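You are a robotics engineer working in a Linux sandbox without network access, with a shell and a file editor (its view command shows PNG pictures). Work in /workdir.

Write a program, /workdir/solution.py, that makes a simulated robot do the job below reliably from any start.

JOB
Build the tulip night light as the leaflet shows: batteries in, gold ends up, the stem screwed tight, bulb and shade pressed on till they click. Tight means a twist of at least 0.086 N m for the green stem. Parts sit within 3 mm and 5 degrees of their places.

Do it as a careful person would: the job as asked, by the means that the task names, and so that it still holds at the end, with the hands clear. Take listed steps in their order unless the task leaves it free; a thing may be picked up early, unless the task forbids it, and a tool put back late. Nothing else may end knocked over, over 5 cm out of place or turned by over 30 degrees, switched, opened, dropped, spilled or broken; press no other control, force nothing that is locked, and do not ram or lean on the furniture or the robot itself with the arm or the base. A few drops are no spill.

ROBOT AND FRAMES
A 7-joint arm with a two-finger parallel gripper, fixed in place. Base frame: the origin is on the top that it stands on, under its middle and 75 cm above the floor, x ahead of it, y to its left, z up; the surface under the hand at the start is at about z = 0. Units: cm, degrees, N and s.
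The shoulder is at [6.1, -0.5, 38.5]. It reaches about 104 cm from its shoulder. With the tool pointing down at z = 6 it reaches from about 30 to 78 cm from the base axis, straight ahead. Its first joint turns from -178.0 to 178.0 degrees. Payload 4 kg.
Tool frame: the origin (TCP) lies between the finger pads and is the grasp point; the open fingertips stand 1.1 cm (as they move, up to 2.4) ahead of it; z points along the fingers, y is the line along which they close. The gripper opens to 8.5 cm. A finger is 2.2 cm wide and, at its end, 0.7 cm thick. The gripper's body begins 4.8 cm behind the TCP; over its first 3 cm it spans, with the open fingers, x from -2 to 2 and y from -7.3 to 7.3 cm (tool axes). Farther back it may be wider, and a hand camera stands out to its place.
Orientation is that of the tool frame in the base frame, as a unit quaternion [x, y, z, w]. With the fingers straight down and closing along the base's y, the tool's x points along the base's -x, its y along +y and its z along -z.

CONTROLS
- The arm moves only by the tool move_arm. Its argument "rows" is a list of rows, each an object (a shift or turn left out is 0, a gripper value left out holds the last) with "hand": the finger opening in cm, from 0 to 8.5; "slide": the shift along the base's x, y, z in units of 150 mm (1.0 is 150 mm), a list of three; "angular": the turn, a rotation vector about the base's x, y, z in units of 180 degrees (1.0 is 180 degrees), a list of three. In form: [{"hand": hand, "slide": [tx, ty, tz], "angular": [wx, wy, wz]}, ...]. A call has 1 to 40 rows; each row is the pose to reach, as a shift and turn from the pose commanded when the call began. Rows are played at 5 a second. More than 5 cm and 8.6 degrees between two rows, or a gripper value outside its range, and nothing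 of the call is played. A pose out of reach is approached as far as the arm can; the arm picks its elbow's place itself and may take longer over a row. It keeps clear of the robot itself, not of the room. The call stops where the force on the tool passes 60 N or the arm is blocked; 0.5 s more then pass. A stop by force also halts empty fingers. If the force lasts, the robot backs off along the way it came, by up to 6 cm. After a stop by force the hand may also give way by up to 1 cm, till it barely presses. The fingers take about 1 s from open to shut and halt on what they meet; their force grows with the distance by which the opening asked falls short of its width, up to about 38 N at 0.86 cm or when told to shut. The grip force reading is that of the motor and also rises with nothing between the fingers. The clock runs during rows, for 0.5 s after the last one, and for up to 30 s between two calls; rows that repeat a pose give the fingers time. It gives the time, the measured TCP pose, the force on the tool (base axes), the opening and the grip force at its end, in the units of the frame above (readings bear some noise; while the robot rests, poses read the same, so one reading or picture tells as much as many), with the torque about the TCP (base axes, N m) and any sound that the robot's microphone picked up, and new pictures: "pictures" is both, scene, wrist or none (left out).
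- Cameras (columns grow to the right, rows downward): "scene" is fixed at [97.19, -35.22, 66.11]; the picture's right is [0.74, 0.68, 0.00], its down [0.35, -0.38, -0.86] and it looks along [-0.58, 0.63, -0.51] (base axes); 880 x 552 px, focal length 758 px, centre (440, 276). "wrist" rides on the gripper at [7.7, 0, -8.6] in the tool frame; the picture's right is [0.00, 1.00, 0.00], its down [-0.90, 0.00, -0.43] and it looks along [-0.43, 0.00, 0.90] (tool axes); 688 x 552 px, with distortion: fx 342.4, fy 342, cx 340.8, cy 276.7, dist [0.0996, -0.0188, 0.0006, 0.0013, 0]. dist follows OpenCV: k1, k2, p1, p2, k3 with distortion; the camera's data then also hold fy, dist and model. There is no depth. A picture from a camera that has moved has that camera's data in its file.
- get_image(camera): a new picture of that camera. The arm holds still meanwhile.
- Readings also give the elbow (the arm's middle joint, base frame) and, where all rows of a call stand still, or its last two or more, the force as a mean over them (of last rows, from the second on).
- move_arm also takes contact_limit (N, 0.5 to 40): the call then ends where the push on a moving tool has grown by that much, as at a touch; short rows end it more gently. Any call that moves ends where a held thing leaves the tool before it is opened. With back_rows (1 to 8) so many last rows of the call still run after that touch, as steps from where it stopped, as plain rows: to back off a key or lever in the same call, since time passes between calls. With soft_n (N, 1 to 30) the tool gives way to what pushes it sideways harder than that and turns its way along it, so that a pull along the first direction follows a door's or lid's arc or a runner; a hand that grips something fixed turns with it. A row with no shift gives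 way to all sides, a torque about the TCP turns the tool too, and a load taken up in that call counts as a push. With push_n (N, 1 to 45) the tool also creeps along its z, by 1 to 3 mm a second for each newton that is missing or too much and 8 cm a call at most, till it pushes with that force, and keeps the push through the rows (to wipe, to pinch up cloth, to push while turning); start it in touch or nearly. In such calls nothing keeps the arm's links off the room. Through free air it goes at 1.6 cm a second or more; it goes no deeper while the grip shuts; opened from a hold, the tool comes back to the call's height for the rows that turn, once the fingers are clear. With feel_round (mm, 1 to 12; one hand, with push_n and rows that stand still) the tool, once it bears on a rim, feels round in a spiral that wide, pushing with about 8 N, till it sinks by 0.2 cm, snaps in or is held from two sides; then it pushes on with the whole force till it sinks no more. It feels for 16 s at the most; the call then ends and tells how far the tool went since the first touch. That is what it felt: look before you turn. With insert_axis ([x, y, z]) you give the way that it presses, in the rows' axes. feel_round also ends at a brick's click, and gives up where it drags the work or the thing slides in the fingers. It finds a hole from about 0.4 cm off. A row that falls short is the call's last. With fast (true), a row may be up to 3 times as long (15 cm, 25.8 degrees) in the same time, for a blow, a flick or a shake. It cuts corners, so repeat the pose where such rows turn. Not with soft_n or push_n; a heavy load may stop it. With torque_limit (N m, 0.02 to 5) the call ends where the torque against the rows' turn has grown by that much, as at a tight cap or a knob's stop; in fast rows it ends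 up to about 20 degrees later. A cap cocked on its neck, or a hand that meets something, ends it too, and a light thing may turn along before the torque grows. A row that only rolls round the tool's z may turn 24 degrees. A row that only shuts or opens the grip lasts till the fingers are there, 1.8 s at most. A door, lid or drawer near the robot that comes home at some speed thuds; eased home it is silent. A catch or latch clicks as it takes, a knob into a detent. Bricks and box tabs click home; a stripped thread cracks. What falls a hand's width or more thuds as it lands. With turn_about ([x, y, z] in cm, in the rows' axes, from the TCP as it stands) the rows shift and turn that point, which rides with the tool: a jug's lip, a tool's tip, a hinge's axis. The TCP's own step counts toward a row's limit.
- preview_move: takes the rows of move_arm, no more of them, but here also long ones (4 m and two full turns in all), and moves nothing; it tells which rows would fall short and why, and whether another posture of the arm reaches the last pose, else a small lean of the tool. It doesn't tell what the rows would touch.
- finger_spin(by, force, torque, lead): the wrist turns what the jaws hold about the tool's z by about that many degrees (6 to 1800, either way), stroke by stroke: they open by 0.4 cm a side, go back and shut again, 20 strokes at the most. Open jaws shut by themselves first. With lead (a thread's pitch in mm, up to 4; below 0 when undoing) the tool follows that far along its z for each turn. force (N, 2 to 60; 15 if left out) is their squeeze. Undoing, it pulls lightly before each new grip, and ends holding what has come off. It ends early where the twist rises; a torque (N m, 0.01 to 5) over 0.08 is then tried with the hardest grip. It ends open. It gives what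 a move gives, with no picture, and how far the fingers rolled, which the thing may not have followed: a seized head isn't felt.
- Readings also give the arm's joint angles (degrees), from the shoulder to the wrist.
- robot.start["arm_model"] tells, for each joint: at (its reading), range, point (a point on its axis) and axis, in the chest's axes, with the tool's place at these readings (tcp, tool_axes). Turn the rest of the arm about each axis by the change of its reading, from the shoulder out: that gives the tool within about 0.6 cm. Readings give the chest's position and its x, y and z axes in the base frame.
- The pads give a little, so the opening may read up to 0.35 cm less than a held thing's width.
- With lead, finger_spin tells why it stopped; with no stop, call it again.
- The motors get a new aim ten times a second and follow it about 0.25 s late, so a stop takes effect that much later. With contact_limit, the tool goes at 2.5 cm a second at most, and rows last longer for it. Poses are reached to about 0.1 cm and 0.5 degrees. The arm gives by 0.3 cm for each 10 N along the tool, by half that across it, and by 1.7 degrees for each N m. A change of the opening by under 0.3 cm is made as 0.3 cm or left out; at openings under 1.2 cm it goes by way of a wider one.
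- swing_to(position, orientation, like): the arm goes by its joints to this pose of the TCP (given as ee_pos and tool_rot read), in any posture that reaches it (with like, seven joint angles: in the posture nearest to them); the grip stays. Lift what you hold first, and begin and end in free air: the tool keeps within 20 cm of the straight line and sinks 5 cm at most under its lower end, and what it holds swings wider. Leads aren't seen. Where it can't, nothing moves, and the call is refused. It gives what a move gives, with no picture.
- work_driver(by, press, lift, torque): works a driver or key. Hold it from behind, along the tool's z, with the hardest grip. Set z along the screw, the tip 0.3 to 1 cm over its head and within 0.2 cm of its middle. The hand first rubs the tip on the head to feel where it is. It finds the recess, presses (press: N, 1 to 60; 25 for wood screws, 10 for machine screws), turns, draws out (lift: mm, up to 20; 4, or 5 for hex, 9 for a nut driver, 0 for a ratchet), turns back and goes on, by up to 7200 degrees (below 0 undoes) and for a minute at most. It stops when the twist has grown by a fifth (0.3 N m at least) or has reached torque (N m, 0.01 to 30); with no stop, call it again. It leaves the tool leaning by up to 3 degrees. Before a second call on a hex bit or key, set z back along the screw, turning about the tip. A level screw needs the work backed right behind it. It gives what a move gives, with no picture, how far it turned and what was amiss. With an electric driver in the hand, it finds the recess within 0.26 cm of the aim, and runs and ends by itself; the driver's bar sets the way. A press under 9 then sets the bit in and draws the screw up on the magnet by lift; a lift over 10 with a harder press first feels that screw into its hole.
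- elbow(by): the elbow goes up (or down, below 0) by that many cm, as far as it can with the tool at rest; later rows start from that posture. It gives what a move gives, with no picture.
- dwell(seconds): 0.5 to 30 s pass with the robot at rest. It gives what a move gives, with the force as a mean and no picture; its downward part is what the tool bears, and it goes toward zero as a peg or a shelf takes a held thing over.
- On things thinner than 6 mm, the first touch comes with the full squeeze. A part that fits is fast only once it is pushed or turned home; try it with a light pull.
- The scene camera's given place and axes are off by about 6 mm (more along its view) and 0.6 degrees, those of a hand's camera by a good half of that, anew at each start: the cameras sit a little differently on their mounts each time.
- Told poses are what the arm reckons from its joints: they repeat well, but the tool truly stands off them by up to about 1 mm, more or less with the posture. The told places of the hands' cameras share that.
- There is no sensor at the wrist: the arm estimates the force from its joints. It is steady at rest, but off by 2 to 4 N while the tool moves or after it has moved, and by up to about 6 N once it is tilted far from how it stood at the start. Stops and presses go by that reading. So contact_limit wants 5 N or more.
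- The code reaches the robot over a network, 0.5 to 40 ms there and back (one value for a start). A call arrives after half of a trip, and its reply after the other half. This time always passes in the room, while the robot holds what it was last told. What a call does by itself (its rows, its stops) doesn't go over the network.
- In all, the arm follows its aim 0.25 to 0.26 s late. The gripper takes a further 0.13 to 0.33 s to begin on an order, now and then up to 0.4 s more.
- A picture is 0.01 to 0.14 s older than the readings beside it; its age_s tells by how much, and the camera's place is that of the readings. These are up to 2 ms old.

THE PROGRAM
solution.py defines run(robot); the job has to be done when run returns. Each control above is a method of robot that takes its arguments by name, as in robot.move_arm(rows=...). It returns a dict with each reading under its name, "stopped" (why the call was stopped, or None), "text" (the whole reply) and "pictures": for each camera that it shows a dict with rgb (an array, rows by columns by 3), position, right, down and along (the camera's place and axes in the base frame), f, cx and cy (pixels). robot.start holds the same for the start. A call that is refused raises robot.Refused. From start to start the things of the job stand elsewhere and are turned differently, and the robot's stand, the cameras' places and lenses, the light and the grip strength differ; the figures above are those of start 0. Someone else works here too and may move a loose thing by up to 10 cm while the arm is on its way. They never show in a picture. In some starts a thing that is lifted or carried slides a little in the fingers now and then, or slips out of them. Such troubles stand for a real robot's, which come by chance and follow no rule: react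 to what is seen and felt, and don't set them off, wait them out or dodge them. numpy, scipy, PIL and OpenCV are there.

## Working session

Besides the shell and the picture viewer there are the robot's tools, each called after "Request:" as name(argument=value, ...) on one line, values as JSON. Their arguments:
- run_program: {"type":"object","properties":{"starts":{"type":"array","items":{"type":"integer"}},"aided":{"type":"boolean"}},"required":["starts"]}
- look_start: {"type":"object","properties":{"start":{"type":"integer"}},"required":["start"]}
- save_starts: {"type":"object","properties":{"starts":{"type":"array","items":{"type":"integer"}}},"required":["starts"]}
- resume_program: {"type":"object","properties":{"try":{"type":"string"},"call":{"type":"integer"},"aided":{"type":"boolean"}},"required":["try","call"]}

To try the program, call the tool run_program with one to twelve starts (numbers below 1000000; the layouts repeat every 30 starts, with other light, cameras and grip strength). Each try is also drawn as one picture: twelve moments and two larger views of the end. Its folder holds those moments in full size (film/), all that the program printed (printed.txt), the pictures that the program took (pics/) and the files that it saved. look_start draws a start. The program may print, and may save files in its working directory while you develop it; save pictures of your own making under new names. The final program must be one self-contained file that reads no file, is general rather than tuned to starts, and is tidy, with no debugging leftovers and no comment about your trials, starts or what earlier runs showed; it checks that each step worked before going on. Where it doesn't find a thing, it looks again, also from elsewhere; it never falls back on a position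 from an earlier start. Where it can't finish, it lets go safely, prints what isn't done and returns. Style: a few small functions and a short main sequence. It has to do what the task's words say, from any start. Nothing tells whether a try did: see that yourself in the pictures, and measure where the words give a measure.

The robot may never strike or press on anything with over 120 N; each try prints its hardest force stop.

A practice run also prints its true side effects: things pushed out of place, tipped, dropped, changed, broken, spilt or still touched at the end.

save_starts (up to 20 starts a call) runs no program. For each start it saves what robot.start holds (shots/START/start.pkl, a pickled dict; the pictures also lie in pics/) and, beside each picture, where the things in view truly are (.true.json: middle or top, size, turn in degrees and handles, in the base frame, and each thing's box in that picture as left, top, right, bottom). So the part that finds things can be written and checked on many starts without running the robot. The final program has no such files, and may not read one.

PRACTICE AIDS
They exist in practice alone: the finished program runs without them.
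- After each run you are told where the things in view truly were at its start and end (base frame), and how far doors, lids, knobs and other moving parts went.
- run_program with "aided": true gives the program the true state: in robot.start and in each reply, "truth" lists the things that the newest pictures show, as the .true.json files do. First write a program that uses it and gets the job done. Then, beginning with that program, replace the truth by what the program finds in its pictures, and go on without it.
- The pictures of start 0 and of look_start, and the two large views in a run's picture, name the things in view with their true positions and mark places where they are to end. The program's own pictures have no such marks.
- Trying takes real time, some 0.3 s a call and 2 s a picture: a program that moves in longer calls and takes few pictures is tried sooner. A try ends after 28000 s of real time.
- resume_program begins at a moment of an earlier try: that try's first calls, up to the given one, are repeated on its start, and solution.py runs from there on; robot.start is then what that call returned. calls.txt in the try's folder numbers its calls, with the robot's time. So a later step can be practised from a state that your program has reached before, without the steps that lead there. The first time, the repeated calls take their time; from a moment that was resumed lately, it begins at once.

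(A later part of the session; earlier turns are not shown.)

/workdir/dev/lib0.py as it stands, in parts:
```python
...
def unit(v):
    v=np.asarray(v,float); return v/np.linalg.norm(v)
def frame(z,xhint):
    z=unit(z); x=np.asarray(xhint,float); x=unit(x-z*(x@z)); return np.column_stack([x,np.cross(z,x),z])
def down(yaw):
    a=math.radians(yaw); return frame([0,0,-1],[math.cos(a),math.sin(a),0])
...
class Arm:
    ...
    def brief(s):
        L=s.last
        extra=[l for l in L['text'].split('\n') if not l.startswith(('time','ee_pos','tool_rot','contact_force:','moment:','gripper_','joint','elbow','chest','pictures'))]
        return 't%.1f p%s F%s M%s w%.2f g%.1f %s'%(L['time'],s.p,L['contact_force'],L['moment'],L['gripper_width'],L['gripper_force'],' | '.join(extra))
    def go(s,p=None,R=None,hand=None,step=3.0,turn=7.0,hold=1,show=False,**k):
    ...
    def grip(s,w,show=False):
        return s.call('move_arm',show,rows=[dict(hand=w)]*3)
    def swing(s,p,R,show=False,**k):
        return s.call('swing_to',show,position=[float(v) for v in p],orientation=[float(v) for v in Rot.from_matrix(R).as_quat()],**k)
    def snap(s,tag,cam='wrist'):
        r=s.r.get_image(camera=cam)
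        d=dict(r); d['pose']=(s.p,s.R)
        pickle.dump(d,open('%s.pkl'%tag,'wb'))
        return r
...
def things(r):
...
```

Request:
run_program(starts=[0], aided=true)

```text
start 0: the program ran to its end; ended at 36 s after 30 calls; force stops 0; side effects: none; picture: runs/005_start0/film.png
truly, at the start (base frame, cm): cream lamp pot middle [48.6, 27.1, 5.5], turned 172.0 degrees; blue battery middle [15.3, 33.9, 2.5], turned -42.0 degrees; blue battery middle [62.4, 27.7, 3.1], turned -103.0 degrees; brown battery cover middle [27.0, 38.5, 2.3], turned -27.0 degrees; green leaf ring middle [36.3, 14.7, 3.8], turned 6.0 degrees; green stem middle [50.8, 38.1, 5.6], turned 37.0 degrees; white bulb middle [60.0, 36.2, 2.1], turned 171.0 degrees; purple tulip shade middle [70.5, 43.6, 3.3], turned -76.0 degrees
truly, at the end (base frame, cm): cream lamp pot middle [48.6, 27.1, 5.5], turned 172.0 degrees; blue battery middle [15.3, 33.9, 2.5], turned -42.0 degrees; blue battery middle [62.4, 27.7, 3.1], turned -103.0 degrees; brown battery cover middle [27.0, 38.5, 2.3], turned -27.0 degrees; green leaf ring middle [36.3, 14.7, 3.8], turned 6.0 degrees; green stem middle [50.8, 38.1, 5.6], turned 37.0 degrees; white bulb middle [60.0, 36.2, 2.1], turned 171.0 degrees; purple tulip shade middle [70.5, 43.6, 3.3], turned -76.0 degrees; night light leaflet middle [50.0, 57.5, 13.3], turned 0.0 degrees; brown work mat middle [48.0, 29.5, 0.3], turned 0.0 degrees; battery stand middle [31.0, 25.5, 1.5], turned 0.0 degrees
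truly, parts that move: top white drawer unit drawer slides from 0 (shut) to 475 (open) mm: 0 at the start, 0 to 0 on the way, 0 at the end; trolley castor turns from 0 (shut) to 360 (open) degrees: 0 at the start, 0 to 0 on the way, 0 at the end; trolley wheel turns from 0 (shut) to 360 (open) degrees: 0 at the start, 0 to 0 on the way, 0 at the end
en
move_arm {} -> t6.8 p[46.96 26.47 16.68] F[1.0, 0.5, 0.0] M[-0.13, 0.1, 0.04] w8.51 g0.1 
move_arm {} -> t12.4 p[26.71 37.62 11.71] F[0.9, -1.5, -0.1] M[0.07, 0.07, -0.03] w8.51 g0.1 
move_arm {} -> t18.2 p[34.62 14.09 14.99] F[-0.9, -0.3, 1.4] M[0.1, -0.18, 0.07] w8.51 g0.0 
move_arm {} -> t23.4 p[49.35 34.38 21.37] F[0.3, -0.6, -0.8] M[0.01, -0.01, 0.06] w8.51 g0.1 
move_arm {} -> t27.6 p[59.11 33.7  15.15] F[0.3, -1.2, 0.4] M[0.16, 0.05, 0.05] w8.51 g0.0 
move_arm {} -> t32.1 p[61.18 26.29 14.27] F[1.2, 0.4, 0.0] M[-0.06, 0.13, -0.01] w8.51 g0.0 
move_arm {} -> t36.2 p[46.98 41.61 29.58] F[0.9, -1.9, 0.1] M[0.23, -0.11, 0.04] w8.51 g0.1 
{'stopped': None, 'text': 'would fall short: row 1 (row 1: joint 4 at its end (1 is at the shoulder); short by 22.3 cm and 0.0 degrees; no clear posture reaches the last pose from here)', 'would fall short': 'row 1 (row 1: joint 4 at its end (1 is at the shoulder); short by 22.3 cm and 0.0 degrees; no clear posture reaches the last pose from here)', 'truth': [{'name': 'cream lamp pot', 'centre': [48.6, 27.1, 5.5], 'size': [8.9, 9.3, 9.7], 'yaw': 172.0, 'tilt': 0, 'foot_top_z': [0.6, 10.3]}, {'name': 'blue battery', 'centre': [15.3, 33.9, 2.5], 'size': [1.4, 1.4, 5.0], 'yaw': -42.0, 'tilt': 0, 'foot_top_z': [0.0, 5.0]}, {'name': 'blue battery', 'centre': [62.4, 27.7, 3.1], 'size': [1.4, 1.4, 5.0], 'yaw': -103.0, 'tilt': 0, 'foot_top_z': [0.6, 5.6]}, {'name': 'brown battery cover', 'centre':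 [27.0, 38.5, 2.3], 'size': [8.0, 8.0, 3.4], 'yaw': -27.0, 'tilt': 0, 'foot_top_z': [0.6, 4.0]}, {'name': 'green leaf ring', 'centre': [36.3, 14.7, 3.8], 'size': [10.6, 2.6, 6.4], 'yaw': 6.0, 'tilt': 0, 'foot_top_z': [0.6, 7.0]}, {'name': 'green stem', 'centre': [50.8, 38.1, 5.6], 'size': [2.8, 2.8, 10.0], 'yaw': 37.0, 'tilt': 0, 'foot_top_z': [0.6, 10.6]}, {'name': 'white bulb', 'centre': [60.0, 36.2, 2.1], 'size': [2.8, 2.8, 3.0], 'yaw': 171.0, 'tilt': 0, 'foot_top_z': [0.6, 3.6]}, {'name': 'purple tulip shade', 'centre': [70.5, 43.6, 3.3], 'size': [4.7, 4.5, 5.3], 'yaw': -76.0, 'tilt': 0, 'foot_top_z': [0.6, 5.9]}, {'name': 'night light leaflet', 'centre': [50.0, 57.5, 13.3], 'size': [42.0, 19.3, 26.5], 'yaw': 0.0, 'tilt': 0, 'foot_top_z': [0.0, 26.5]}, {'name': 'brown work mat', 'centre': [48.0, 29.5, 0.3], 'size': [52.0, 34.0, 0.6], 'yaw': 0.0, 'tilt': 0, 'foot_top_z': [0.0, 0.6]}, {'name': 'battery stand', 'centre': [31.0, 25.5, 1.5], 'size': [10.0, 4.4, 1.8], 'yaw': 0.0, 'tilt': 0, 'foot_top_z': [0.6, 2.4]}], 'pictures': {}}
```

```bash
cd /workdir && ls runs/005_start0 runs/005_start0/pics; head -c 2500 runs/005_start0/printed.txt; cat runs/005_start0/calls.txt | head -5; python3 -c "
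from PIL import Image
import glob
f=sorted(glob.glob('runs/005_start0/pics/*wrist.png'))
print(f)
W=Image.new('RGB',(688*3,1104))
for i,x in enumerate(f[-7:-1]): W.paste(Image.open(x),((i%3)*688,(i//3)*552))
W.save('/tmp/a.png')
Image.open(f[-1]).resize((1376,1104),Image.LANCZOS).save('/tmp/b.png')"
```

```text
runs/005_start0:
a0.pkl
battery2.pkl
bulb.pkl
calls.txt
cover.pkl
film
film.png
leaflet.pkl
pics
pot.pkl
printed.txt
ring.pkl
solution.py
stem.pkl

runs/005_start0/pics:
000_scene.json
000_scene.png
000_wrist.json
000_wrist.png
002_wrist.json
002_wrist.png
007_wrist.json
007_wrist.png
012_wrist.json
012_wrist.png
017_wrist.json
017_wrist.png
022_wrist.json
022_wrist.png
027_wrist.json
027_wrist.png
031_wrist.json
031_wrist.png
035_wrist.json
035_wrist.png
/workdir/runs/005_start0 ['.link', 'solution.py', 'printed.txt', 'pics'] True
<class 'list'> [{'name': 'cream lamp pot', 'centre': [48.6, 27.1, 5.5], 'size': [8.9, 9.3, 9.7], 'yaw': 172.0, 'tilt': 0, 'foot_top_z': [0.6, 10.3]}, {'name': 'blue battery', 'centre': [15.3, 33.9, 2.5], 'size': [1.4, 1.4, 5.0], 'yaw': -42.0, 'tilt': 0, 'foot_top_z': [0.0, 5.0]}, {'name': 'blue battery', 'centre': [62.4, 27.7, 3.1], 'size': [1.4, 1.4, 5.0], 'yaw': -103.0, 'tilt': 0, 'foot_top_z': [0.6, 5.6]}, {'name': 'brown battery cover', 'centre': [27.0, 38.5, 2.3], 'size': [8.0, 8.0, 3.4], 'yaw': -27.0, 'tilt': 0, 'foot_top_z': [0.6, 4.0]}, {'name': 'green leaf ring', 'centre': [36.3, 14.7, 3.8], 'size':
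['Refused', 'start']
move_arm {} -> t2.4 p[52.97 10.03 29.97] F[1.1, -1.5, 2.2] M[0.13, 0.04, 0.05] w8.51 g0.0 
['stopped', 'text', 'taken', 'truth', 'pictures'] taken
move_arm {} -> t6.8 p[46.96 26.47 16.68] F[1.0, 0.5, 0.0] M[-0.13, 0.1, 0.04] w8.51 g0.1 
move_arm {} -> t12.4 p[26.71 37.62 11.71] F[0.9, -1.5, -0.1] M[0.07, 0.07, -0.03] w8.51 g0.1 
move_arm {} -> t18.2 p[34.62 14.09 14.99] F[-0.9, -0.3, 1.4] M[0.1, -0.18, 0.07] w8.51 g0.0 
move_arm {} -> t23.4 p[49.35 34.38 21.37] F[0.3, -0.6, -0.8] M[0.01, -0.01, 0.06] w8.51 g0.1 
move_arm {} -> t27.6 p[59.11 33.7  15.15] F[0.3, -1.2, 0.4] M[0.16, 0.05, 0.05] w8.51 g0.0 
move_arm {} -> t32.1 p[61.18 26.29 14.27] F[1.2, 0.4, 0.0] M[-0.06, 0.13, -0.01] w8.51 g0.0 
move_arm {} -> t36.2 p[46.98 41.61 29.58] F[0.9, -1.9, 0.1] M[0.23, -0.11, 0.04] w8.51 g0.1 
{'stopped': None, 'text': 'would fall short: row 1 (row 1: joint 4 at its end (1 is at the shoulder); short by 22.3 cm and 0.0 degrees; no clear posture reaches the last pose from here)', 'would fall short': 'row 1 (row 1: joint 4 at its end (1 is at the shoulder); short by 22.3 cm and 0.0 degrees; no clear posture reaches the last pose from here)', 'truth': [{'name': 'cream lamp pot', 'centre': [48.6, 27.1, 5.5], 'size': [8.9, 9.3, 9.7], 'yaw': 172.0, 'tilt': 0, 'foot_top_z': [0.6, 10.3]}, {'name': 'blue battery', 'centre': [15.3, 33.9, 2.5], 'size': [1.4, 1.4, 5.0], 'yaw': -42.0, 'tilt': 0, 'foot_top_z': [0.0, 5.0]}, {'name': 'blue battery', 'centre': [62.4, 27.7, 3.1], 'size': [1.4, 1.4, 5.0], 'yaw': -103.0, 'tilt': 0, 'foot_top_z': [0.6, 5.6]}, {'name': 'brown battery cover', 'centre': [27.0, 38.5, 2.3], 'size': [8.0, 8.0, 3.4], 'yaw': -27.0, 'tilt': 0, 'foot_top_z': [0.6, 4.0]}, {'name': 'green leaf ring', 'centre': [36.3, 14.7, 3.8], 'size': [10.6, 2.6, 6.4], 'yaw':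 6.1 2.4 s move_arm
2 2.4 s get_image
3 3.5 s move_arm
4 5.5 s move_arm
5 6.8 s move_arm
['runs/005_start0/pics/000_wrist.png', 'runs/005_start0/pics/002_wrist.png', 'runs/005_start0/pics/007_wrist.png', 'runs/005_start0/pics/012_wrist.png', 'runs/005_start0/pics/017_wrist.png', 'runs/005_start0/pics/022_wrist.png', 'runs/005_start0/pics/027_wrist.png', 'runs/005_start0/pics/031_wrist.png', 'runs/005_start0/pics/035_wrist.png']
```

View /tmp/a.png

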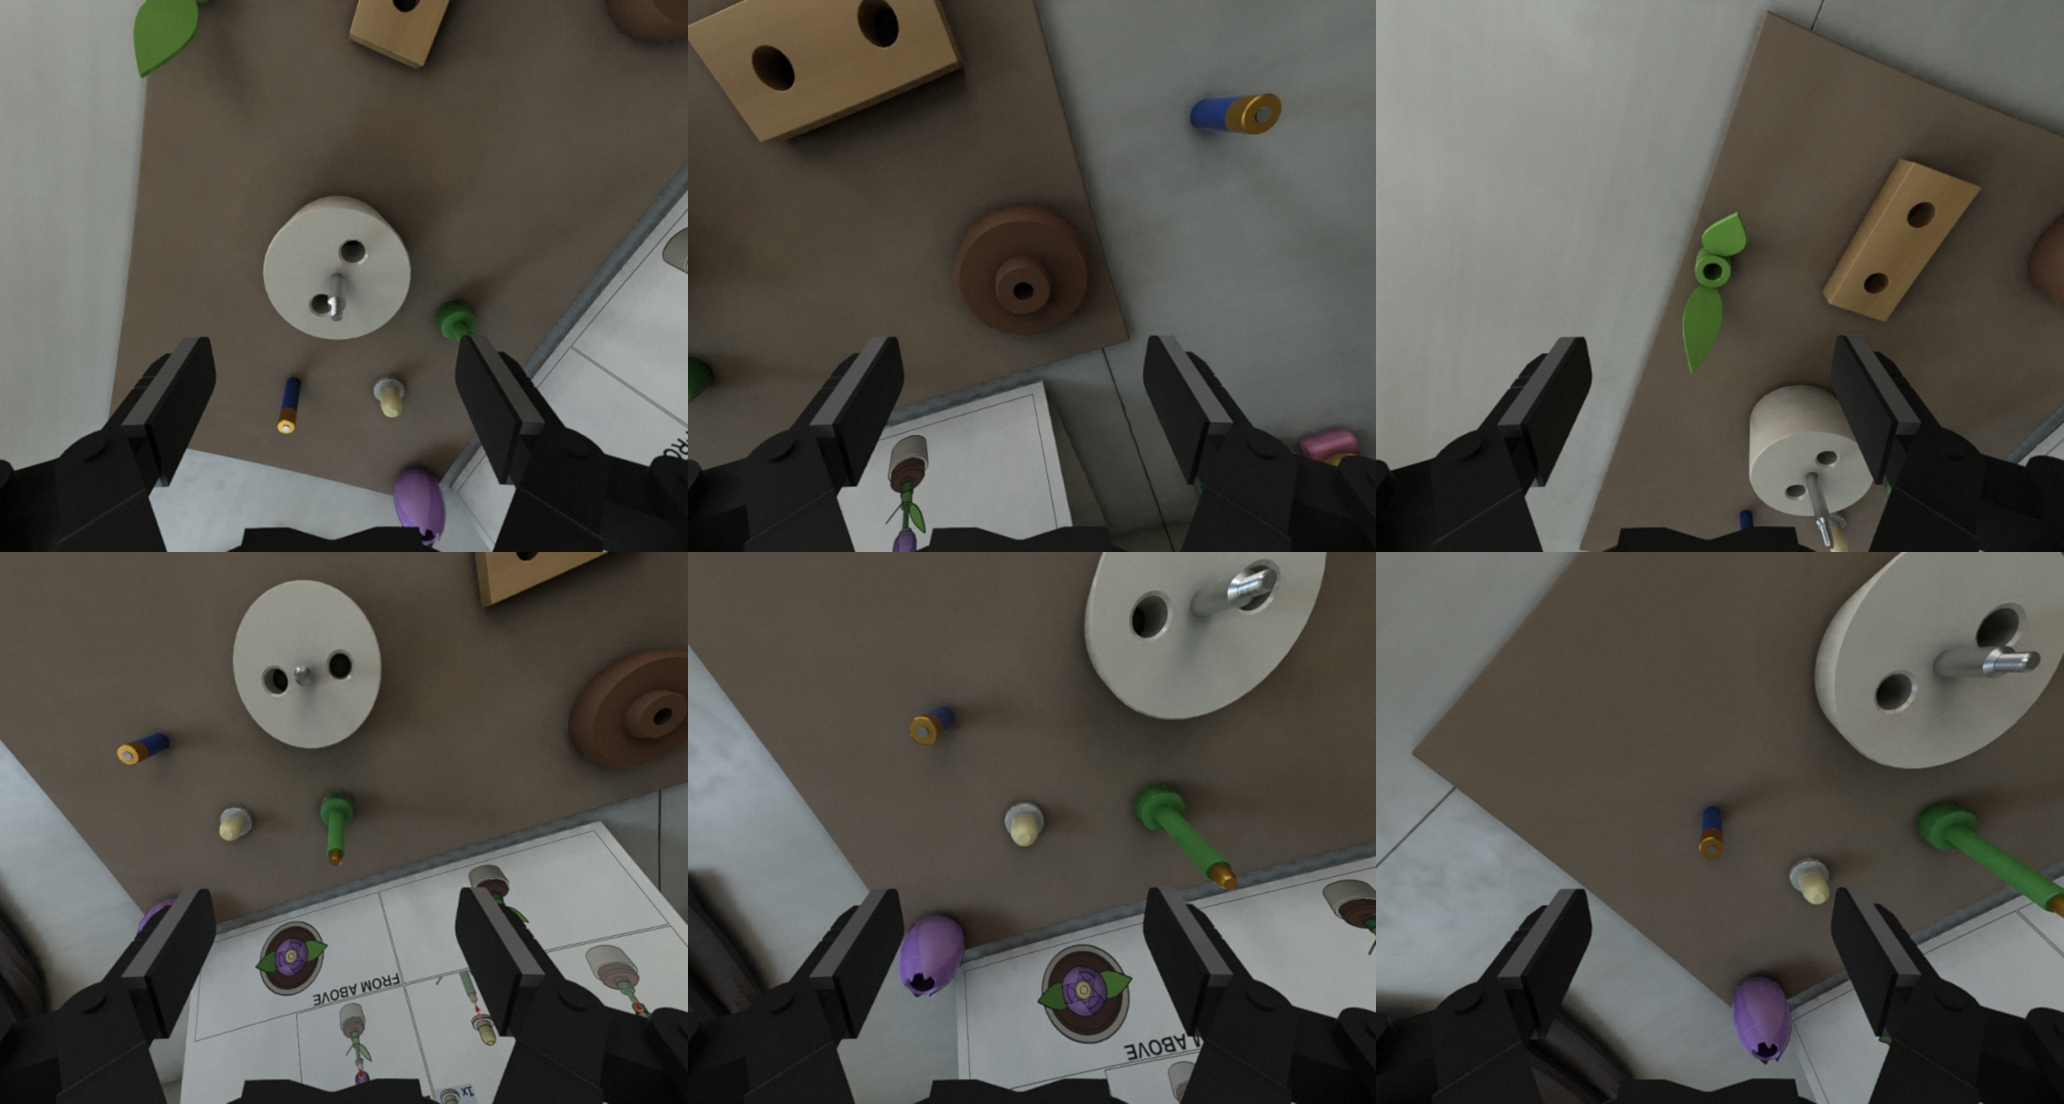

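View /tmp/b.png

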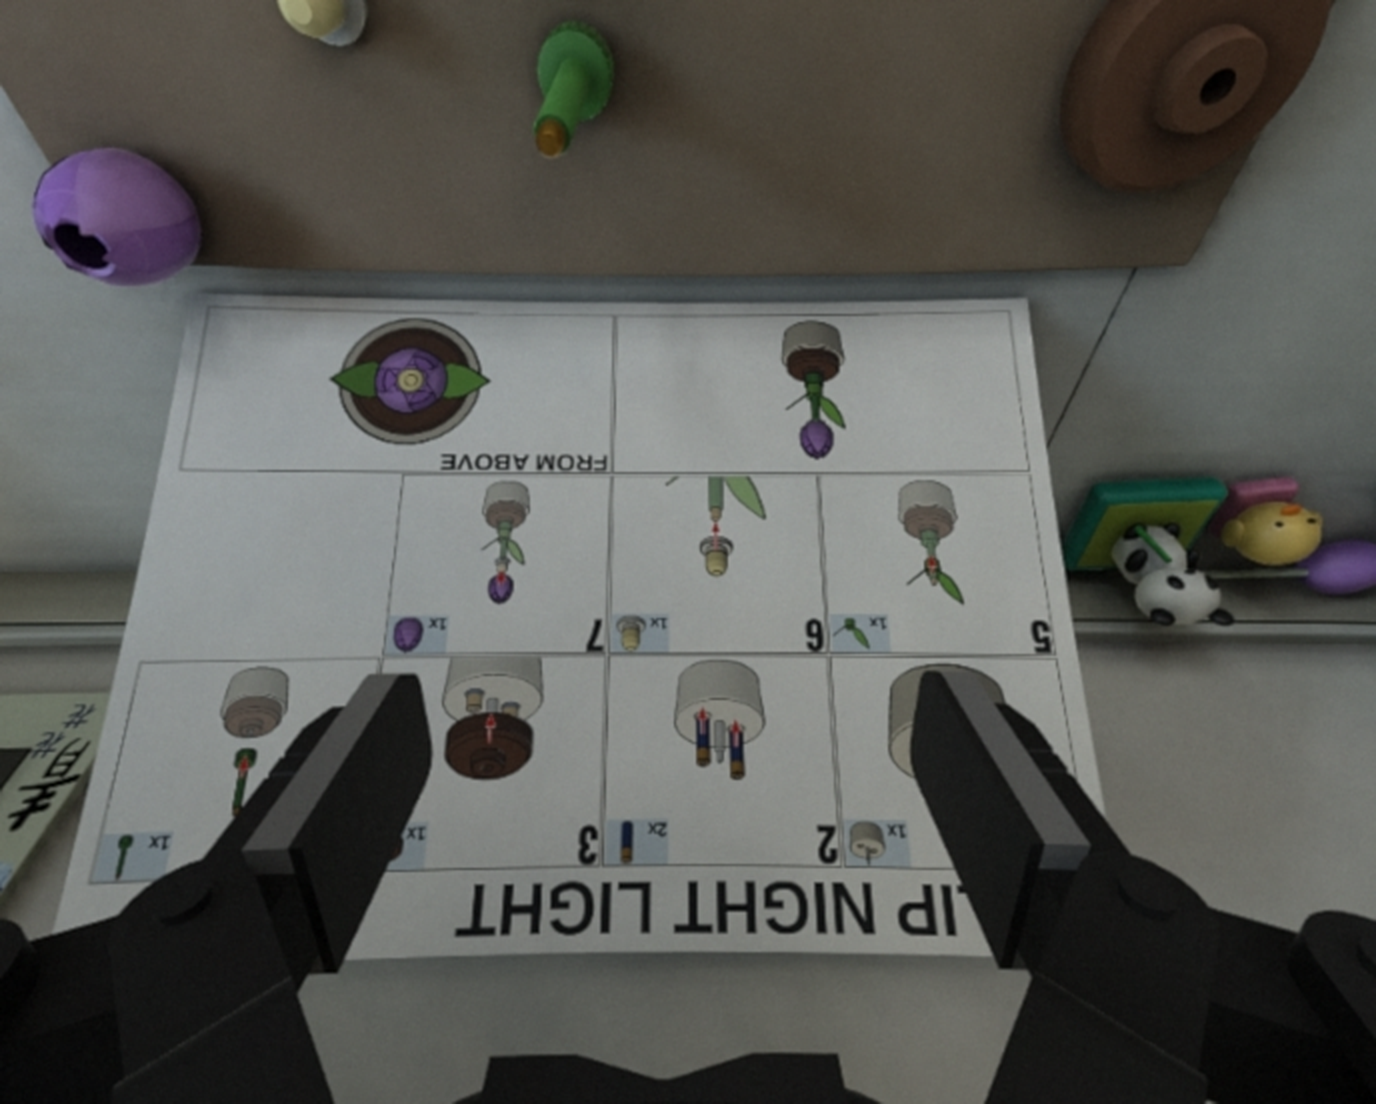

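```bash
cd /workdir && cat > dev/e2.py <<'EOF'
def run(robot):
    A=Arm(robot); T=things(robot.start)
    S=robot.start['pictures']['scene']
    along=S['along']; right=S['right']; dn=S['down']
    spot=S['position']+along*30+dn*2
    # hand geometry
    far=S['position']+along*55+dn*12
    A.swing(far,frame(dn,right),show=True); A.snap('hand_side','scene')
    A.swing(far,frame(dn,along),show=True); A.snap('hand_back','scene')
    A.grip(1.4); A.snap('hand_back_shut','scene'); A.snap('w14'); A.grip(8.5)
    for name,yaw,z,w,wg in [('battery2',180,6.3,4,0.7),('bulb',200,3.9,5,1.0),('cover',235,5.0,5,2.0),('stem',200,9.5,4,0.3),('ring',186+0,2.9,5,1.2)]:
        c=np.array(T[name]['centre'])
        A.swing([c[0],c[1],25],down(yaw),like=robot.start['joint angles'])
        A.go([c[0],c[1],z+6],down(yaw),hand=w)
        A.go([c[0],c[1],z],down(yaw),step=1.5,show=True,contact_limit=8)
        A.snap(name+'_pre')
        A.grip(wg,show=True)
        A.go([c[0],c[1],25],down(yaw))
        A.snap(name+'_held')
        J=A.last['joint angles']
        try:
            z1=unit(np.cross([0,0,1],along)); 
            z1=z1 if z1[0]>0 else -z1
            A.swing(spot,frame(dn,along),show=True); A.snap(name+'_side','scene')
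        except robot.Refused as e: print('refused',e)
        try:
            A.swing(spot+along*3,frame(unit(-along+0.35*dn),dn),show=True); A.snap(name+'_under','scene')
        except robot.Refused as e: print('refused',e)
        A.swing([c[0],c[1],25],down(yaw),like=J)
        A.go([c[0],c[1],z+3],down(yaw))
        A.go([c[0],c[1],z+0.05],down(yaw),step=1,show=True)
        A.grip(w)
        A.go([c[0],c[1],25],down(yaw))
EOF
cat dev/lib0.py dev/e2.py > solution.py
```

```text
(no output)
```

Request:
run_program(starts=[0], aided=true)

```text
start 0: the program ran to its end; ended at 128 s after 78 calls; force stops 0; side effects: none; picture: runs/006_start0/film.png
truly, at the start (base frame, cm): cream lamp pot middle [48.6, 27.1, 5.5], turned 172.0 degrees; blue battery middle [15.3, 33.9, 2.5], turned -42.0 degrees; blue battery middle [62.4, 27.7, 3.1], turned -103.0 degrees; brown battery cover middle [27.0, 38.5, 2.3], turned -27.0 degrees; green leaf ring middle [36.3, 14.7, 3.8], turned 6.0 degrees; green stem middle [50.8, 38.1, 5.6], turned 37.0 degrees; white bulb middle [60.0, 36.2, 2.1], turned 171.0 degrees; purple tulip shade middle [70.5, 43.6, 3.3], turned -76.0 degrees
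truly, at the end (base frame, cm): cream lamp pot middle [48.6, 27.1, 5.5], turned 172.0 degrees; blue battery middle [15.3, 33.9, 2.5], turned -42.0 degrees; blue battery middle [62.5, 27.7, 3.1], turned -102.0 degrees; brown battery cover middle [26.9, 38.5, 2.3], turned -27.0 degrees; green leaf ring middle [36.3, 14.8, 3.8], turned 6.0 degrees; green stem middle [50.7, 38.2, 5.6], turned 37.0 degrees; white bulb middle [60.0, 36.2, 2.1], turned 169.0 degrees; purple tulip shade middle [70.5, 43.6, 3.3], turned -76.0 degrees; battery stand middle [31.0, 25.5, 1.5], turned 0.0 degrees; brown work mat middle [48.0, 29.5, 0.3], turned 0.0 degrees
truly, parts that move: top white drawer unit drawer slides from 0 (shut) to 475 (open) mm: 0 at the start, 0 to 0 on the way, 0 at the end; trolley wheel turns from 0 (shut) to 360 (open) degrees: 5.2 at the start, -1.6 to 5.2 on the way, 2 at the end
7255291, 0.3497581894474424, 0.09664457416754504, 0.24817812593464472]} -> t8.1 p[69.47 -5.01 27.55] F[0.6, 0.6, 0.7] M[-0.07, 0.1, 0.05] w8.51 g0.0 
swing_to {'position': [69.4399, -4.992899999999995, 27.570300000000007], 'orientation': [0.3877886132612546, 0.8824326804444941, -0.10715256961200886, 0.24382551698704974]} -> t13.2 p[69.47 -4.98 27.58] F[1.2, 0.7, 0.0] M[-0.11, 0.11, 0.07] w8.51 g0.3 
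move_arm {'contact_limit': 8} -> t36.7 p[62.37 27.7   6.25] F[0.2, 1.3, 1.9] M[-0.18, -0.04, -0.01] w4.03 g0.0 
move_arm {} -> t38.5 p[62.37 27.69  6.26] F[0.2, 1.3, 2.1] M[-0.2, -0.04, 0.02] w1.41 g25.4 mean force: [0.14, 1.23, 2.03]
refused it found no way there; nothing moved
refused it found no way there; nothing moved
move_arm {} -> t44.8 p[62.45 27.67  6.43] F[0.8, -2.2, 3.5] M[0.18, -0.1, 0.07] w1.41 g24.9 
move_arm {'contact_limit': 8} -> t54.8 p[59.99 36.15  3.81] F[-1.1, 0.2, 3.2] M[-0.04, -0.24, 0.1] w5.02 g0.1 
move_arm {} -> t57.3 p[60.   36.15  3.82] F[-0.8, 0.0, 1.8] M[-0.01, -0.21, 0.04] w1.75 g26.8 mean force: [-0.68, 0.22, 2.08]
refused it found no way there; nothing moved
refused it found no way there; nothing moved
move_arm {} -> t64.1 p[60.01 36.2   4.01] F[0.5, -0.8, -1.0] M[0.1, 0.13, 0.04] w1.75 g26.6 
move_arm {'contact_limit': 8} -> t76.0 p[26.99 38.53  5.01] F[1.2, -1.0, 0.2] M[0.1, 0.0, 0.1] w5.05 g0.0 
move_arm {} -> t77.7 p[27.05 38.62  5.26] F[-0.3, -1.4, 5.5] M[0.08, -0.07, -0.02] w3.04 g37.4 mean force: [0.02, -1.09, 3.74]
refused it found no way there; nothing moved
refused it found no way there; nothing moved
move_arm {} -> t84.1 p[27.   38.58  5.24] F[-0.2, -0.8, 6.2] M[0.01, 0.12, -0.13] w3.04 g37.5 
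move_arm {'contact_limit': 8} -> t95.4 p[50.8  38.08  9.61] F[1.8, -1.3, 0.7] M[0.04, 0.08, 0.08] w4.03 g0.0 
move_arm {} -> t97.4 p[50.8  38.08  9.62] F[1.3, -1.1, 0.9] M[0.09, 0.04, 0.04] w1.22 g27.9 mean force: [1.42, -1.16, 0.97]
refused it found no way there; nothing moved
refused it found no way there; nothing moved
move_arm {} -> t103.3 p[50.79 38.18  9.62] F[-0.9, -2.5, 4.0] M[0.13, -0.09, 0.01] w1.22 g27.7 
move_arm {'contact_limit': 8} -> t114.8 p[36.31 14.71  2.86] F[1.4, -0.9, 1.2] M[0.1, 0.27, 0.04] w5.05 g0.1 
move_arm {} -> t116.8 p[36.32 14.79  2.99] F[1.1, 1.5, 3.2] M[-0.14, 0.22, -0.04] w2.39 g37.6 mean force: [1.24, 1.01, 2.62]
refused it found no way there; nothing moved
refused it found no way there; nothing moved
move_arm {} -> t123.4 p[36.31 14.79  3.  ] F[-0.3, 0.1, 0.9] M[-0.09, -0.2, 0.09] w2.39 g37.8
```

```bash
cd /workdir && cat > dev/vw.py <<'EOF'
import pickle,sys,numpy as np,cv2
def load(run,tag):
    d=pickle.load(open(f'/workdir/runs/{run}/{tag}.pkl','rb')); c=list(d['pictures'].values())[0]; c['pose']=d['pose']; c['truth']=d.get('truth'); return c
def grid(ims,n,path='/tmp/a.png'):
    h=max(i.shape[0] for i in ims); w=max(i.shape[1] for i in ims)
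    m=-(-len(ims)//n); W=np.zeros((h*m,w*n,3),np.uint8)
    for k,i in enumerate(ims): W[(k//n)*h:(k//n)*h+i.shape[0],(k%n)*w:(k%n)*w+i.shape[1]]=i
    cv2.imwrite(path,W[:,:,::-1])
def gam(im,g=0.6): return (255*(im/255.)**g).astype(np.uint8)
def proj(c,P):
    R=np.array([c['right'],c['down'],c['along']]); q=(np.asarray(P,float)-c['position'])@R.T
    x=q[...,0]/q[...,2]; y=q[...,1]/q[...,2]
    if c.get('dist') is not None:
        k1,k2,p1,p2,k3=c['dist']; r=x*x+y*y; s=1+k1*r+k2*r*r
        x,y=x*s+2*p1*x*y+p2*(r+2*x*x),y*s+p1*(r+2*y*y)+2*p2*x*y
    return np.stack([c['f']*x+c['cx'],c.get('fy',c['f'])*y+c['cy']],-1)
EOF
python3 -c "
import sys; sys.path.insert(0,'dev')
from vw import *
ims=[]
for t,ax in [('hand_side',0),('hand_back',1),('hand_back_shut',1)]:
    c=load('006_start0',t); im=gam(c['rgb'],0.5).copy(); p,R=c['pose']
    for a in range(-14,15,2):
        for z in range(-30,5,2):
            u=proj(c,p+R[:,ax]*a+R[:,2]*z); cv2.circle(im,(int(u[0]),int(u[1])),2 if a%10==0 and z%10==0 else 1,(255,0,0) if (a==0 or z%10==0) else (255,255,0),-1)
    ims.append(cv2.resize(im[:,220:660],None,fx=1.5,fy=1.5))
grid(ims,3)
grid([load('006_start0',t+'_held')['rgb'][200:,170:520] for t in ['battery2','bulb','cover','stem','ring']]+[load('006_start0',t+'_pre')['rgb'][200:,170:520] for t in ['battery2','bulb','cover','stem','ring']],5,'/tmp/b.png')
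"
```

```text
(no output)
```

View /tmp/a.png

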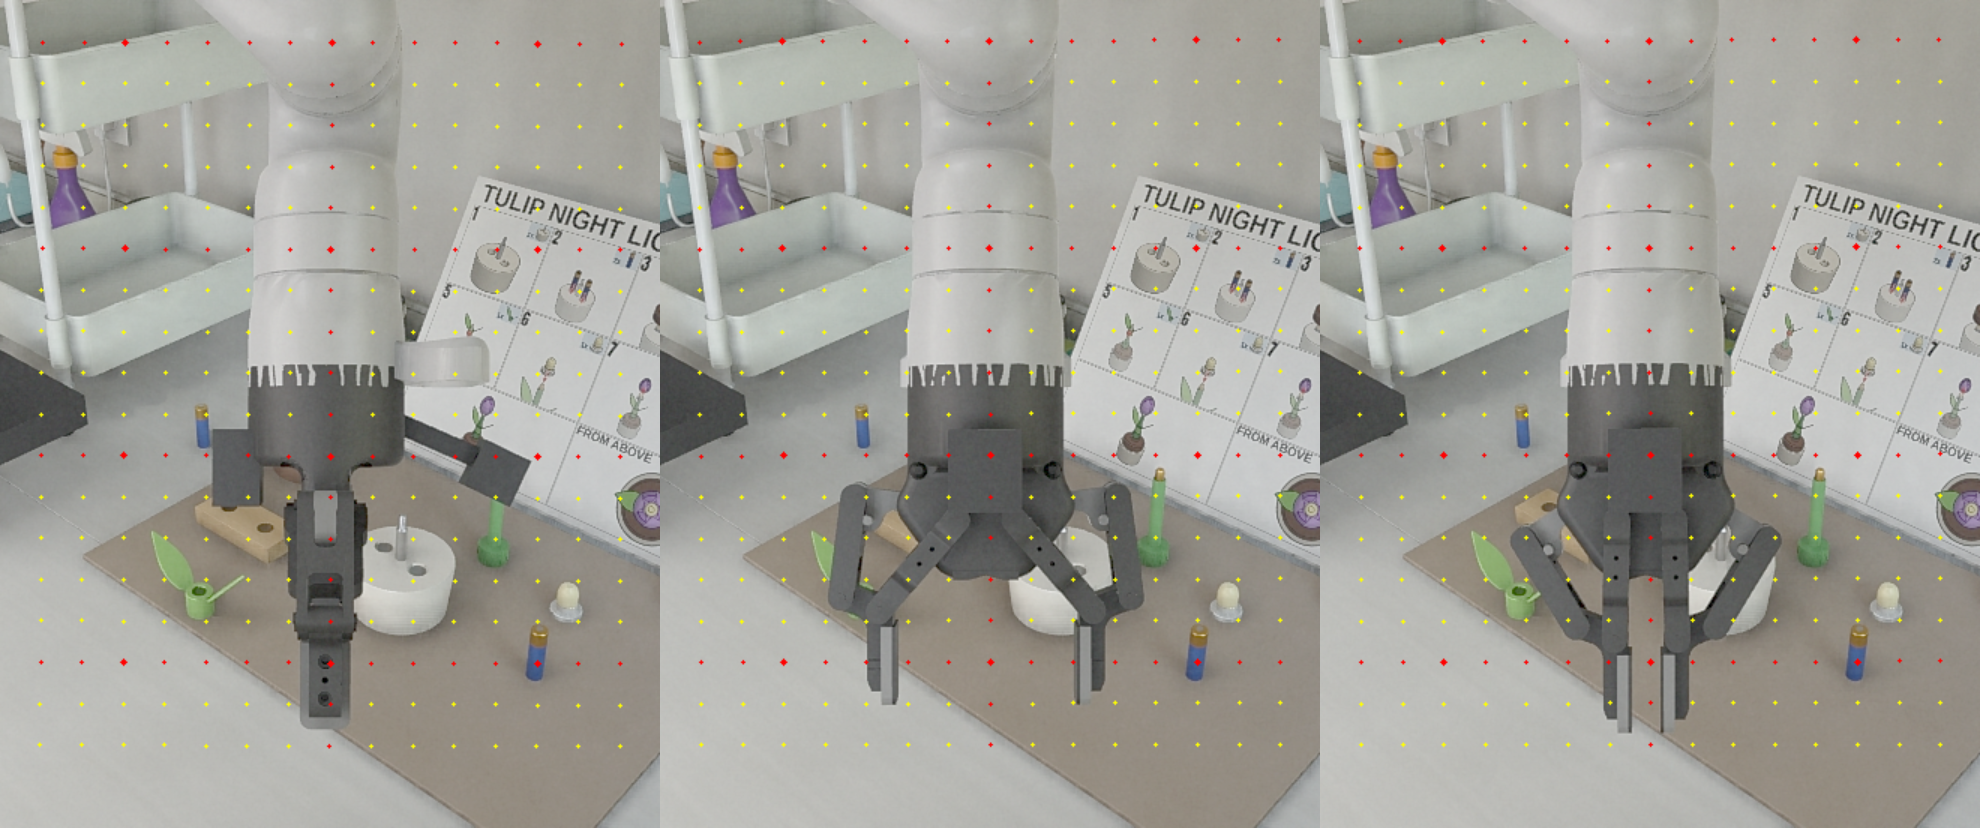

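View /tmp/b.png

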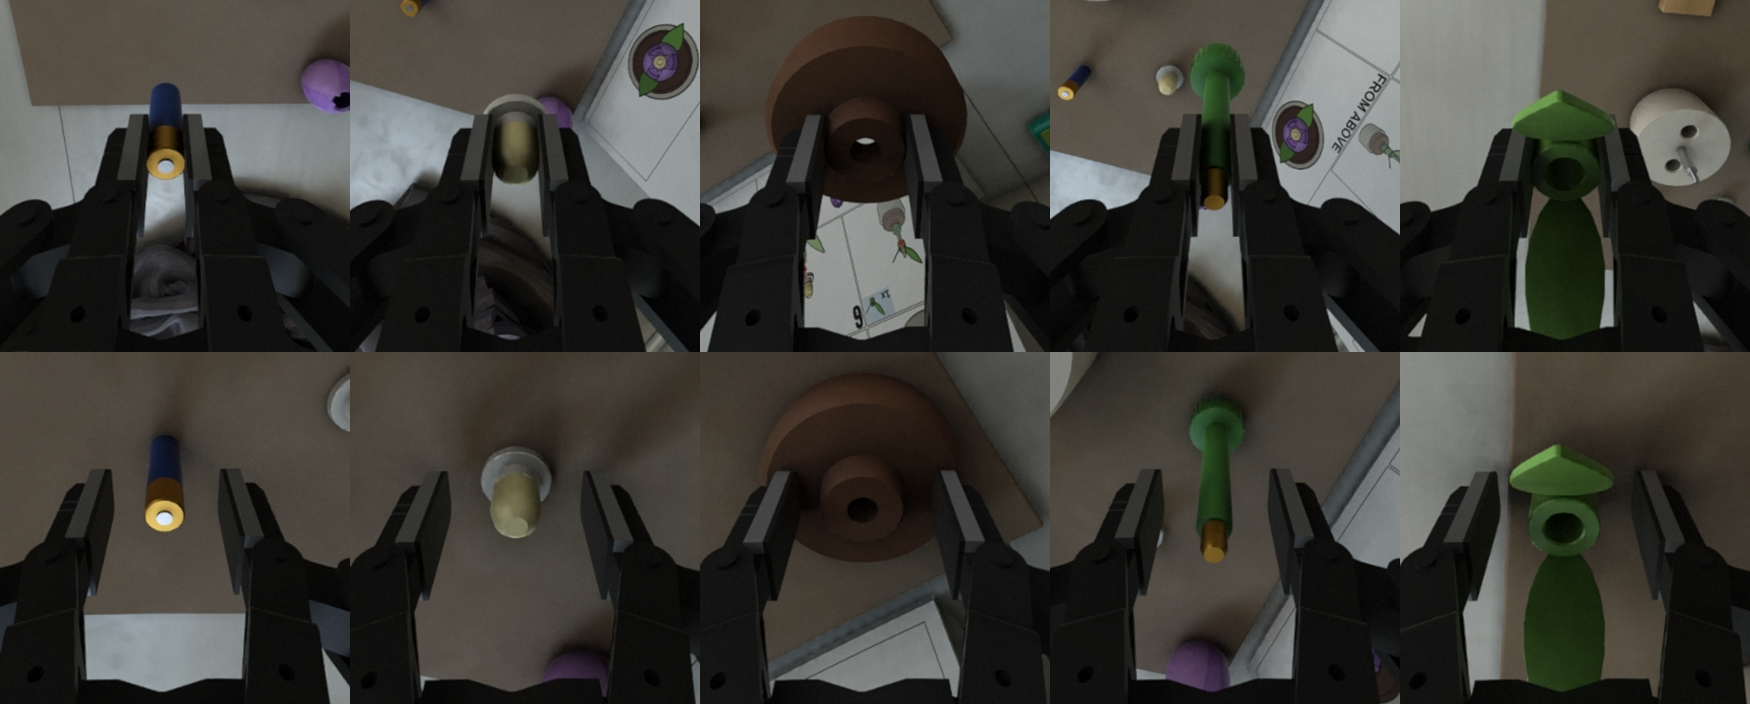

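```bash
cd /workdir && python3 -c "
import json,pickle,math,os,numpy as np
L={}
for s in sorted(map(int,os.listdir('shots')),key=lambda s:(s%30,s)):
    for c in ('scene','wrist'):
        for x in json.load(open(f'shots/{s}/pics/000_{c}.true.json'))['things']:
            if 'yaw' in x: L.setdefault(s%30,{})[x['name']]=x
for s,T in L.items():
    o=[]
    m=T.get('brown work mat')
    for n,x in T.items():
        if n.split()[-1] in ('pot','battery','cover','ring','stem','bulb','shade'): continue
        o.append('%s %.1f,%.1f y%.0f'%(n.split()[-1][:5],*x['centre'][:2],x['yaw']))
    print(s,' | '.join(o))
"

```

```text
0 
1 
2 mat 49.6,28.8 y0 | stand 32.6,24.7 y0
3 stand 31.0,25.5 y0 | mat 48.0,29.5 y0 | troll -7.5,43.8 y0 | panda 16.5,64.0 y0 | chick 10.0,62.2 y10 | stand 16.5,63.4 y3 | leafl 43.7,58.2 y0 | tulip 5.2,67.2 y9
4 troll 32.7,29.2 y-45 | panda 64.0,26.5 y-45 | chick 58.1,29.9 y-35 | stand 63.6,26.1 y-42 | tulip 58.2,36.8 y-36 | stand 39.3,-10.0 y-39 | mat 54.9,-17.7 y-39 | leafl 83.1,-1.8 y-45
5 mat 48.9,-10.1 y-45 | leafl 70.3,11.0 y-46 | stand 34.1,-0.8 y-45
6 mat 55.6,-15.1 y-46 | stand 40.9,-5.7 y-46 | leafl 73.8,8.8 y-45
7 stand 45.6,-12.4 y-43
8 troll 32.7,29.2 y-45 | stand 47.0,-10.9 y-45 | panda 64.0,26.5 y-45 | chick 58.1,29.9 y-35 | mat 61.9,-20.1 y-45
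9 stand 36.4,-0.4 y-45 | leafl 73.8,8.6 y-45 | troll 22.1,39.8 y-45 | mat 51.3,-9.5 y-45 | panda 53.4,37.1 y-45
10 stand 45.9,-12.5 y-44 | mat 60.8,-21.5 y-44
11 mat 48.0,29.5 y0 | stand 31.0,25.5 y0
12 troll 25.7,36.3 y-45 | stand 37.6,-5.2 y-43 | panda 56.9,33.6 y-45 | stand 56.5,33.2 y-42 | chick 51.0,36.9 y-35 | mat 52.8,-13.9 y-43
13 leafl 72.5,8.8 y-45 | mat 51.3,-9.5 y-45 | stand 36.4,-0.3 y-45 | panda 53.4,37.1 y-45
14 mat 54.8,-13.1 y-45 | stand 40.0,-3.9 y-45
15 stand 41.0,25.5 y0 | mat 58.0,29.5 y0
16 troll 32.7,29.2 y-45 | stand 47.0,-10.9 y-45 | panda 64.0,26.5 y-45 | stand 63.6,26.1 y-42 | chick 58.1,29.9 y-35 | leafl 83.1,-1.8 y-45 | mat 61.9,-20.1 y-45
17 stand 47.0,-10.9 y-45 | mat 61.9,-20.1 y-45
18 
19 stand 43.5,-7.4 y-45 | mat 58.3,-16.6 y-45
20 mat 38.0,29.5 y0 | stand 21.0,25.5 y0 | leafl 40.0,57.5 y0
21 stand 21.5,25.2 y-1 | mat 38.5,28.9 y-1 | leafl 40.0,57.5 y0 | panda 6.5,64.0 y0 | stand 6.5,63.4 y3 | troll -17.5,43.8 y0
22 
23 troll 22.1,39.8 y-45 | panda 53.4,37.1 y-45 | leafl 73.8,8.0 y-45 | stand 52.9,36.7 y-42 | chick 47.5,40.5 y-35 | stand 35.1,-2.0 y-47
24 
25 troll 25.7,36.3 y-45 | panda 56.9,33.6 y-45 | chick 51.0,36.9 y-35 | stand 56.5,33.2 y-42 | tulip 51.1,43.9 y-36 | mat 48.1,-9.4 y-48 | stand 33.8,0.7 y-48 | leafl 80.7,1.3 y-45
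26 troll 29.2,32.7 y-45 | panda 60.5,30.1 y-45 | stand 60.0,29.6 y-42 | chick 54.6,33.4 y-35 | leafl 79.5,1.7 y-45 | stand 46.2,-10.8 y-44
27 leafl 75.2,7.5 y-45 | mat 53.4,-14.4 y-46 | stand 38.8,-4.9 y-46 | panda 56.9,33.6 y-45
28 mat 44.5,28.5 y-1 | stand 27.5,24.7 y-1
29 panda 53.4,37.1 y-45 | stand 52.9,36.7 y-42 | chick 47.5,40.5 y-35 | troll 22.1,39.8 y-45 | leafl 72.5,8.8 y-45 | stand 36.4,-0.3 y-45
```

```bash
cd /workdir && cat >> dev/lib0.py <<'EOF'
class Kin:
    def __init__(s,start):
        m=start['arm_model']; c=np.array(start['chest position'])
        s.at=np.array(m['at']); s.lim=np.array(m['range']); s.pt=np.array(m['point'])+c; s.ax=np.array(m['axis'],float)
        s.ax/=np.linalg.norm(s.ax,axis=1)[:,None]
        s.tcp=np.array(m['tcp'])+c; s.R0=Rot.from_quat(start['tool_rot']).as_matrix()
    def fk(s,q):
        Rs=Rot.from_rotvec(s.ax*(np.asarray(q)-s.at)[:,None],degrees=True).as_matrix()
        R=np.eye(3); t=np.zeros(3); P=[];W=[]
        for i in range(7):
            P.append(R@s.pt[i]+t); W.append(R@s.ax[i])
            t=t+R@(s.pt[i]-Rs[i]@s.pt[i]); R=R@Rs[i]
        return R@s.tcp+t,R@s.R0,np.array(P),np.array(W)
    def ik(s,p,R,q3=0):
        w=np.asarray(p)-31*R[:,2]; az=math.degrees(math.atan2(w[1],w[0]-6))
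        best=None
        yaw=math.degrees(math.atan2(R[1,1],R[0,1]))+90
        for q5,q6 in ((0,60),(0,-40),(60,60),(-60,60)):
            q=np.array([az,40,q3,70,q5,q6,(yaw-az+180)%360-180],float)
            for it in range(40):
                a,B,P,W=s.fk(q)
                e=np.r_[p-a,Rot.from_matrix(R@B.T).as_rotvec()*30]
                if np.abs(e).max()<.01: break
                J=np.vstack([np.cross(W,a-P).T,W.T*30]); J[:,2]=0
                d=np.degrees(J.T@np.linalg.solve(J@J.T+np.eye(6)*1,e))
                q+=d*min(1,25/np.abs(d).max()); q=(q+180)%360-180
            if np.abs(e).max()<.05 and (q>s.lim[:,0]).all() and (q<s.lim[:,1]).all(): return q
        return None
EOF
cat > dev/e3.py <<'EOF'
def run(robot):
    A=Arm(robot); T=things(robot.start); K=Kin(robot.start)
    S=robot.start['pictures']['scene']
    along=S['along']; right=S['right']; dn=S['down']
    def sw(p,R):
        q=K.ik(np.array(p,float),R)
        if q is None: print('no ik',p); return False
        try: A.swing(p,R,like=list(map(float,q)))
        except robot.Refused as e: print('refused',e); return False
        print('swing t%.1f'%A.last['time'],q.round(0),A.last['joint angles'],'fk err',K.fk(A.last['joint angles'])[0]-A.p); return True
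    def side(c,az,tag,d=13,z=8):
        a=math.radians(az); h=np.array([math.cos(a),math.sin(a),0])
        R=frame(h*math.sin(.85)+[0,0,-math.cos(.85)],-h)
        p=np.array([c[0],c[1],z])-h*(d-11.5)
        if sw(p-R[:,2]*22,R):
            A.go(p-R[:,2]*4,R,contact_limit=8); A.snap(tag); print(tag,A.brief(),A.last['joint angles']); A.go(p-R[:,2]*22,R)
    side(T['pot']['centre'],75,'pot_side',17,11)
    side(T['pot']['centre'],25,'pot_side2',17,11)
    side(T['ring']['centre'],96,'ring_side',14,7)
    side(T['battery2']['centre'],75,'bat_side',13,7)
    side(T['shade']['centre'],45,'shade_side',14,8)
    for name,yaw,z,w,wg in [('bulb',20,4.3,5,1.0),('cover',55,5.2,5,2.0),('stem',20,10,4,0.3),('ring',6,3.1,5,1.2),('shade',30,4.5,7,3.5)]:
        c=np.array(T[name]['centre'])
        R=down(yaw)
        if name=='shade':
            h=unit([c[0]-6,c[1],0]); R=frame(h*.4+[0,0,-.92],h); z=3.8
        g=np.array([c[0],c[1],z])
        sw(g-R[:,2]*16,R)
        A.go(g-R[:,2]*6,R,hand=w)
        A.go(g,R,step=1.5,contact_limit=8); print(A.brief(),A.last['joint angles'])
        A.grip(wg,show=True)
        A.go(g+[-2,-1,16],R)
        sw([55,0,35],down(20))
        spot=S['position']+along*30
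        if sw(spot,frame(unit(-along+0.5*dn),-dn)): A.snap(name+'_under','scene')
        if sw(spot+along*8,frame(unit(dn*.7+right*.7),-right)): A.snap(name+'_sd','scene')
        sw([55,0,35],down(20))
        if name=='shade': break
        sw(g+[0,0,16],R)
        A.go(g+[0,0,3],R)
        A.go(g+[0,0,.05],R,step=1)
        A.grip(w)
        A.go(g+[0,0,16],R)
EOF
cat dev/lib0.py dev/e3.py > solution.py
```

```text
(no output)
```

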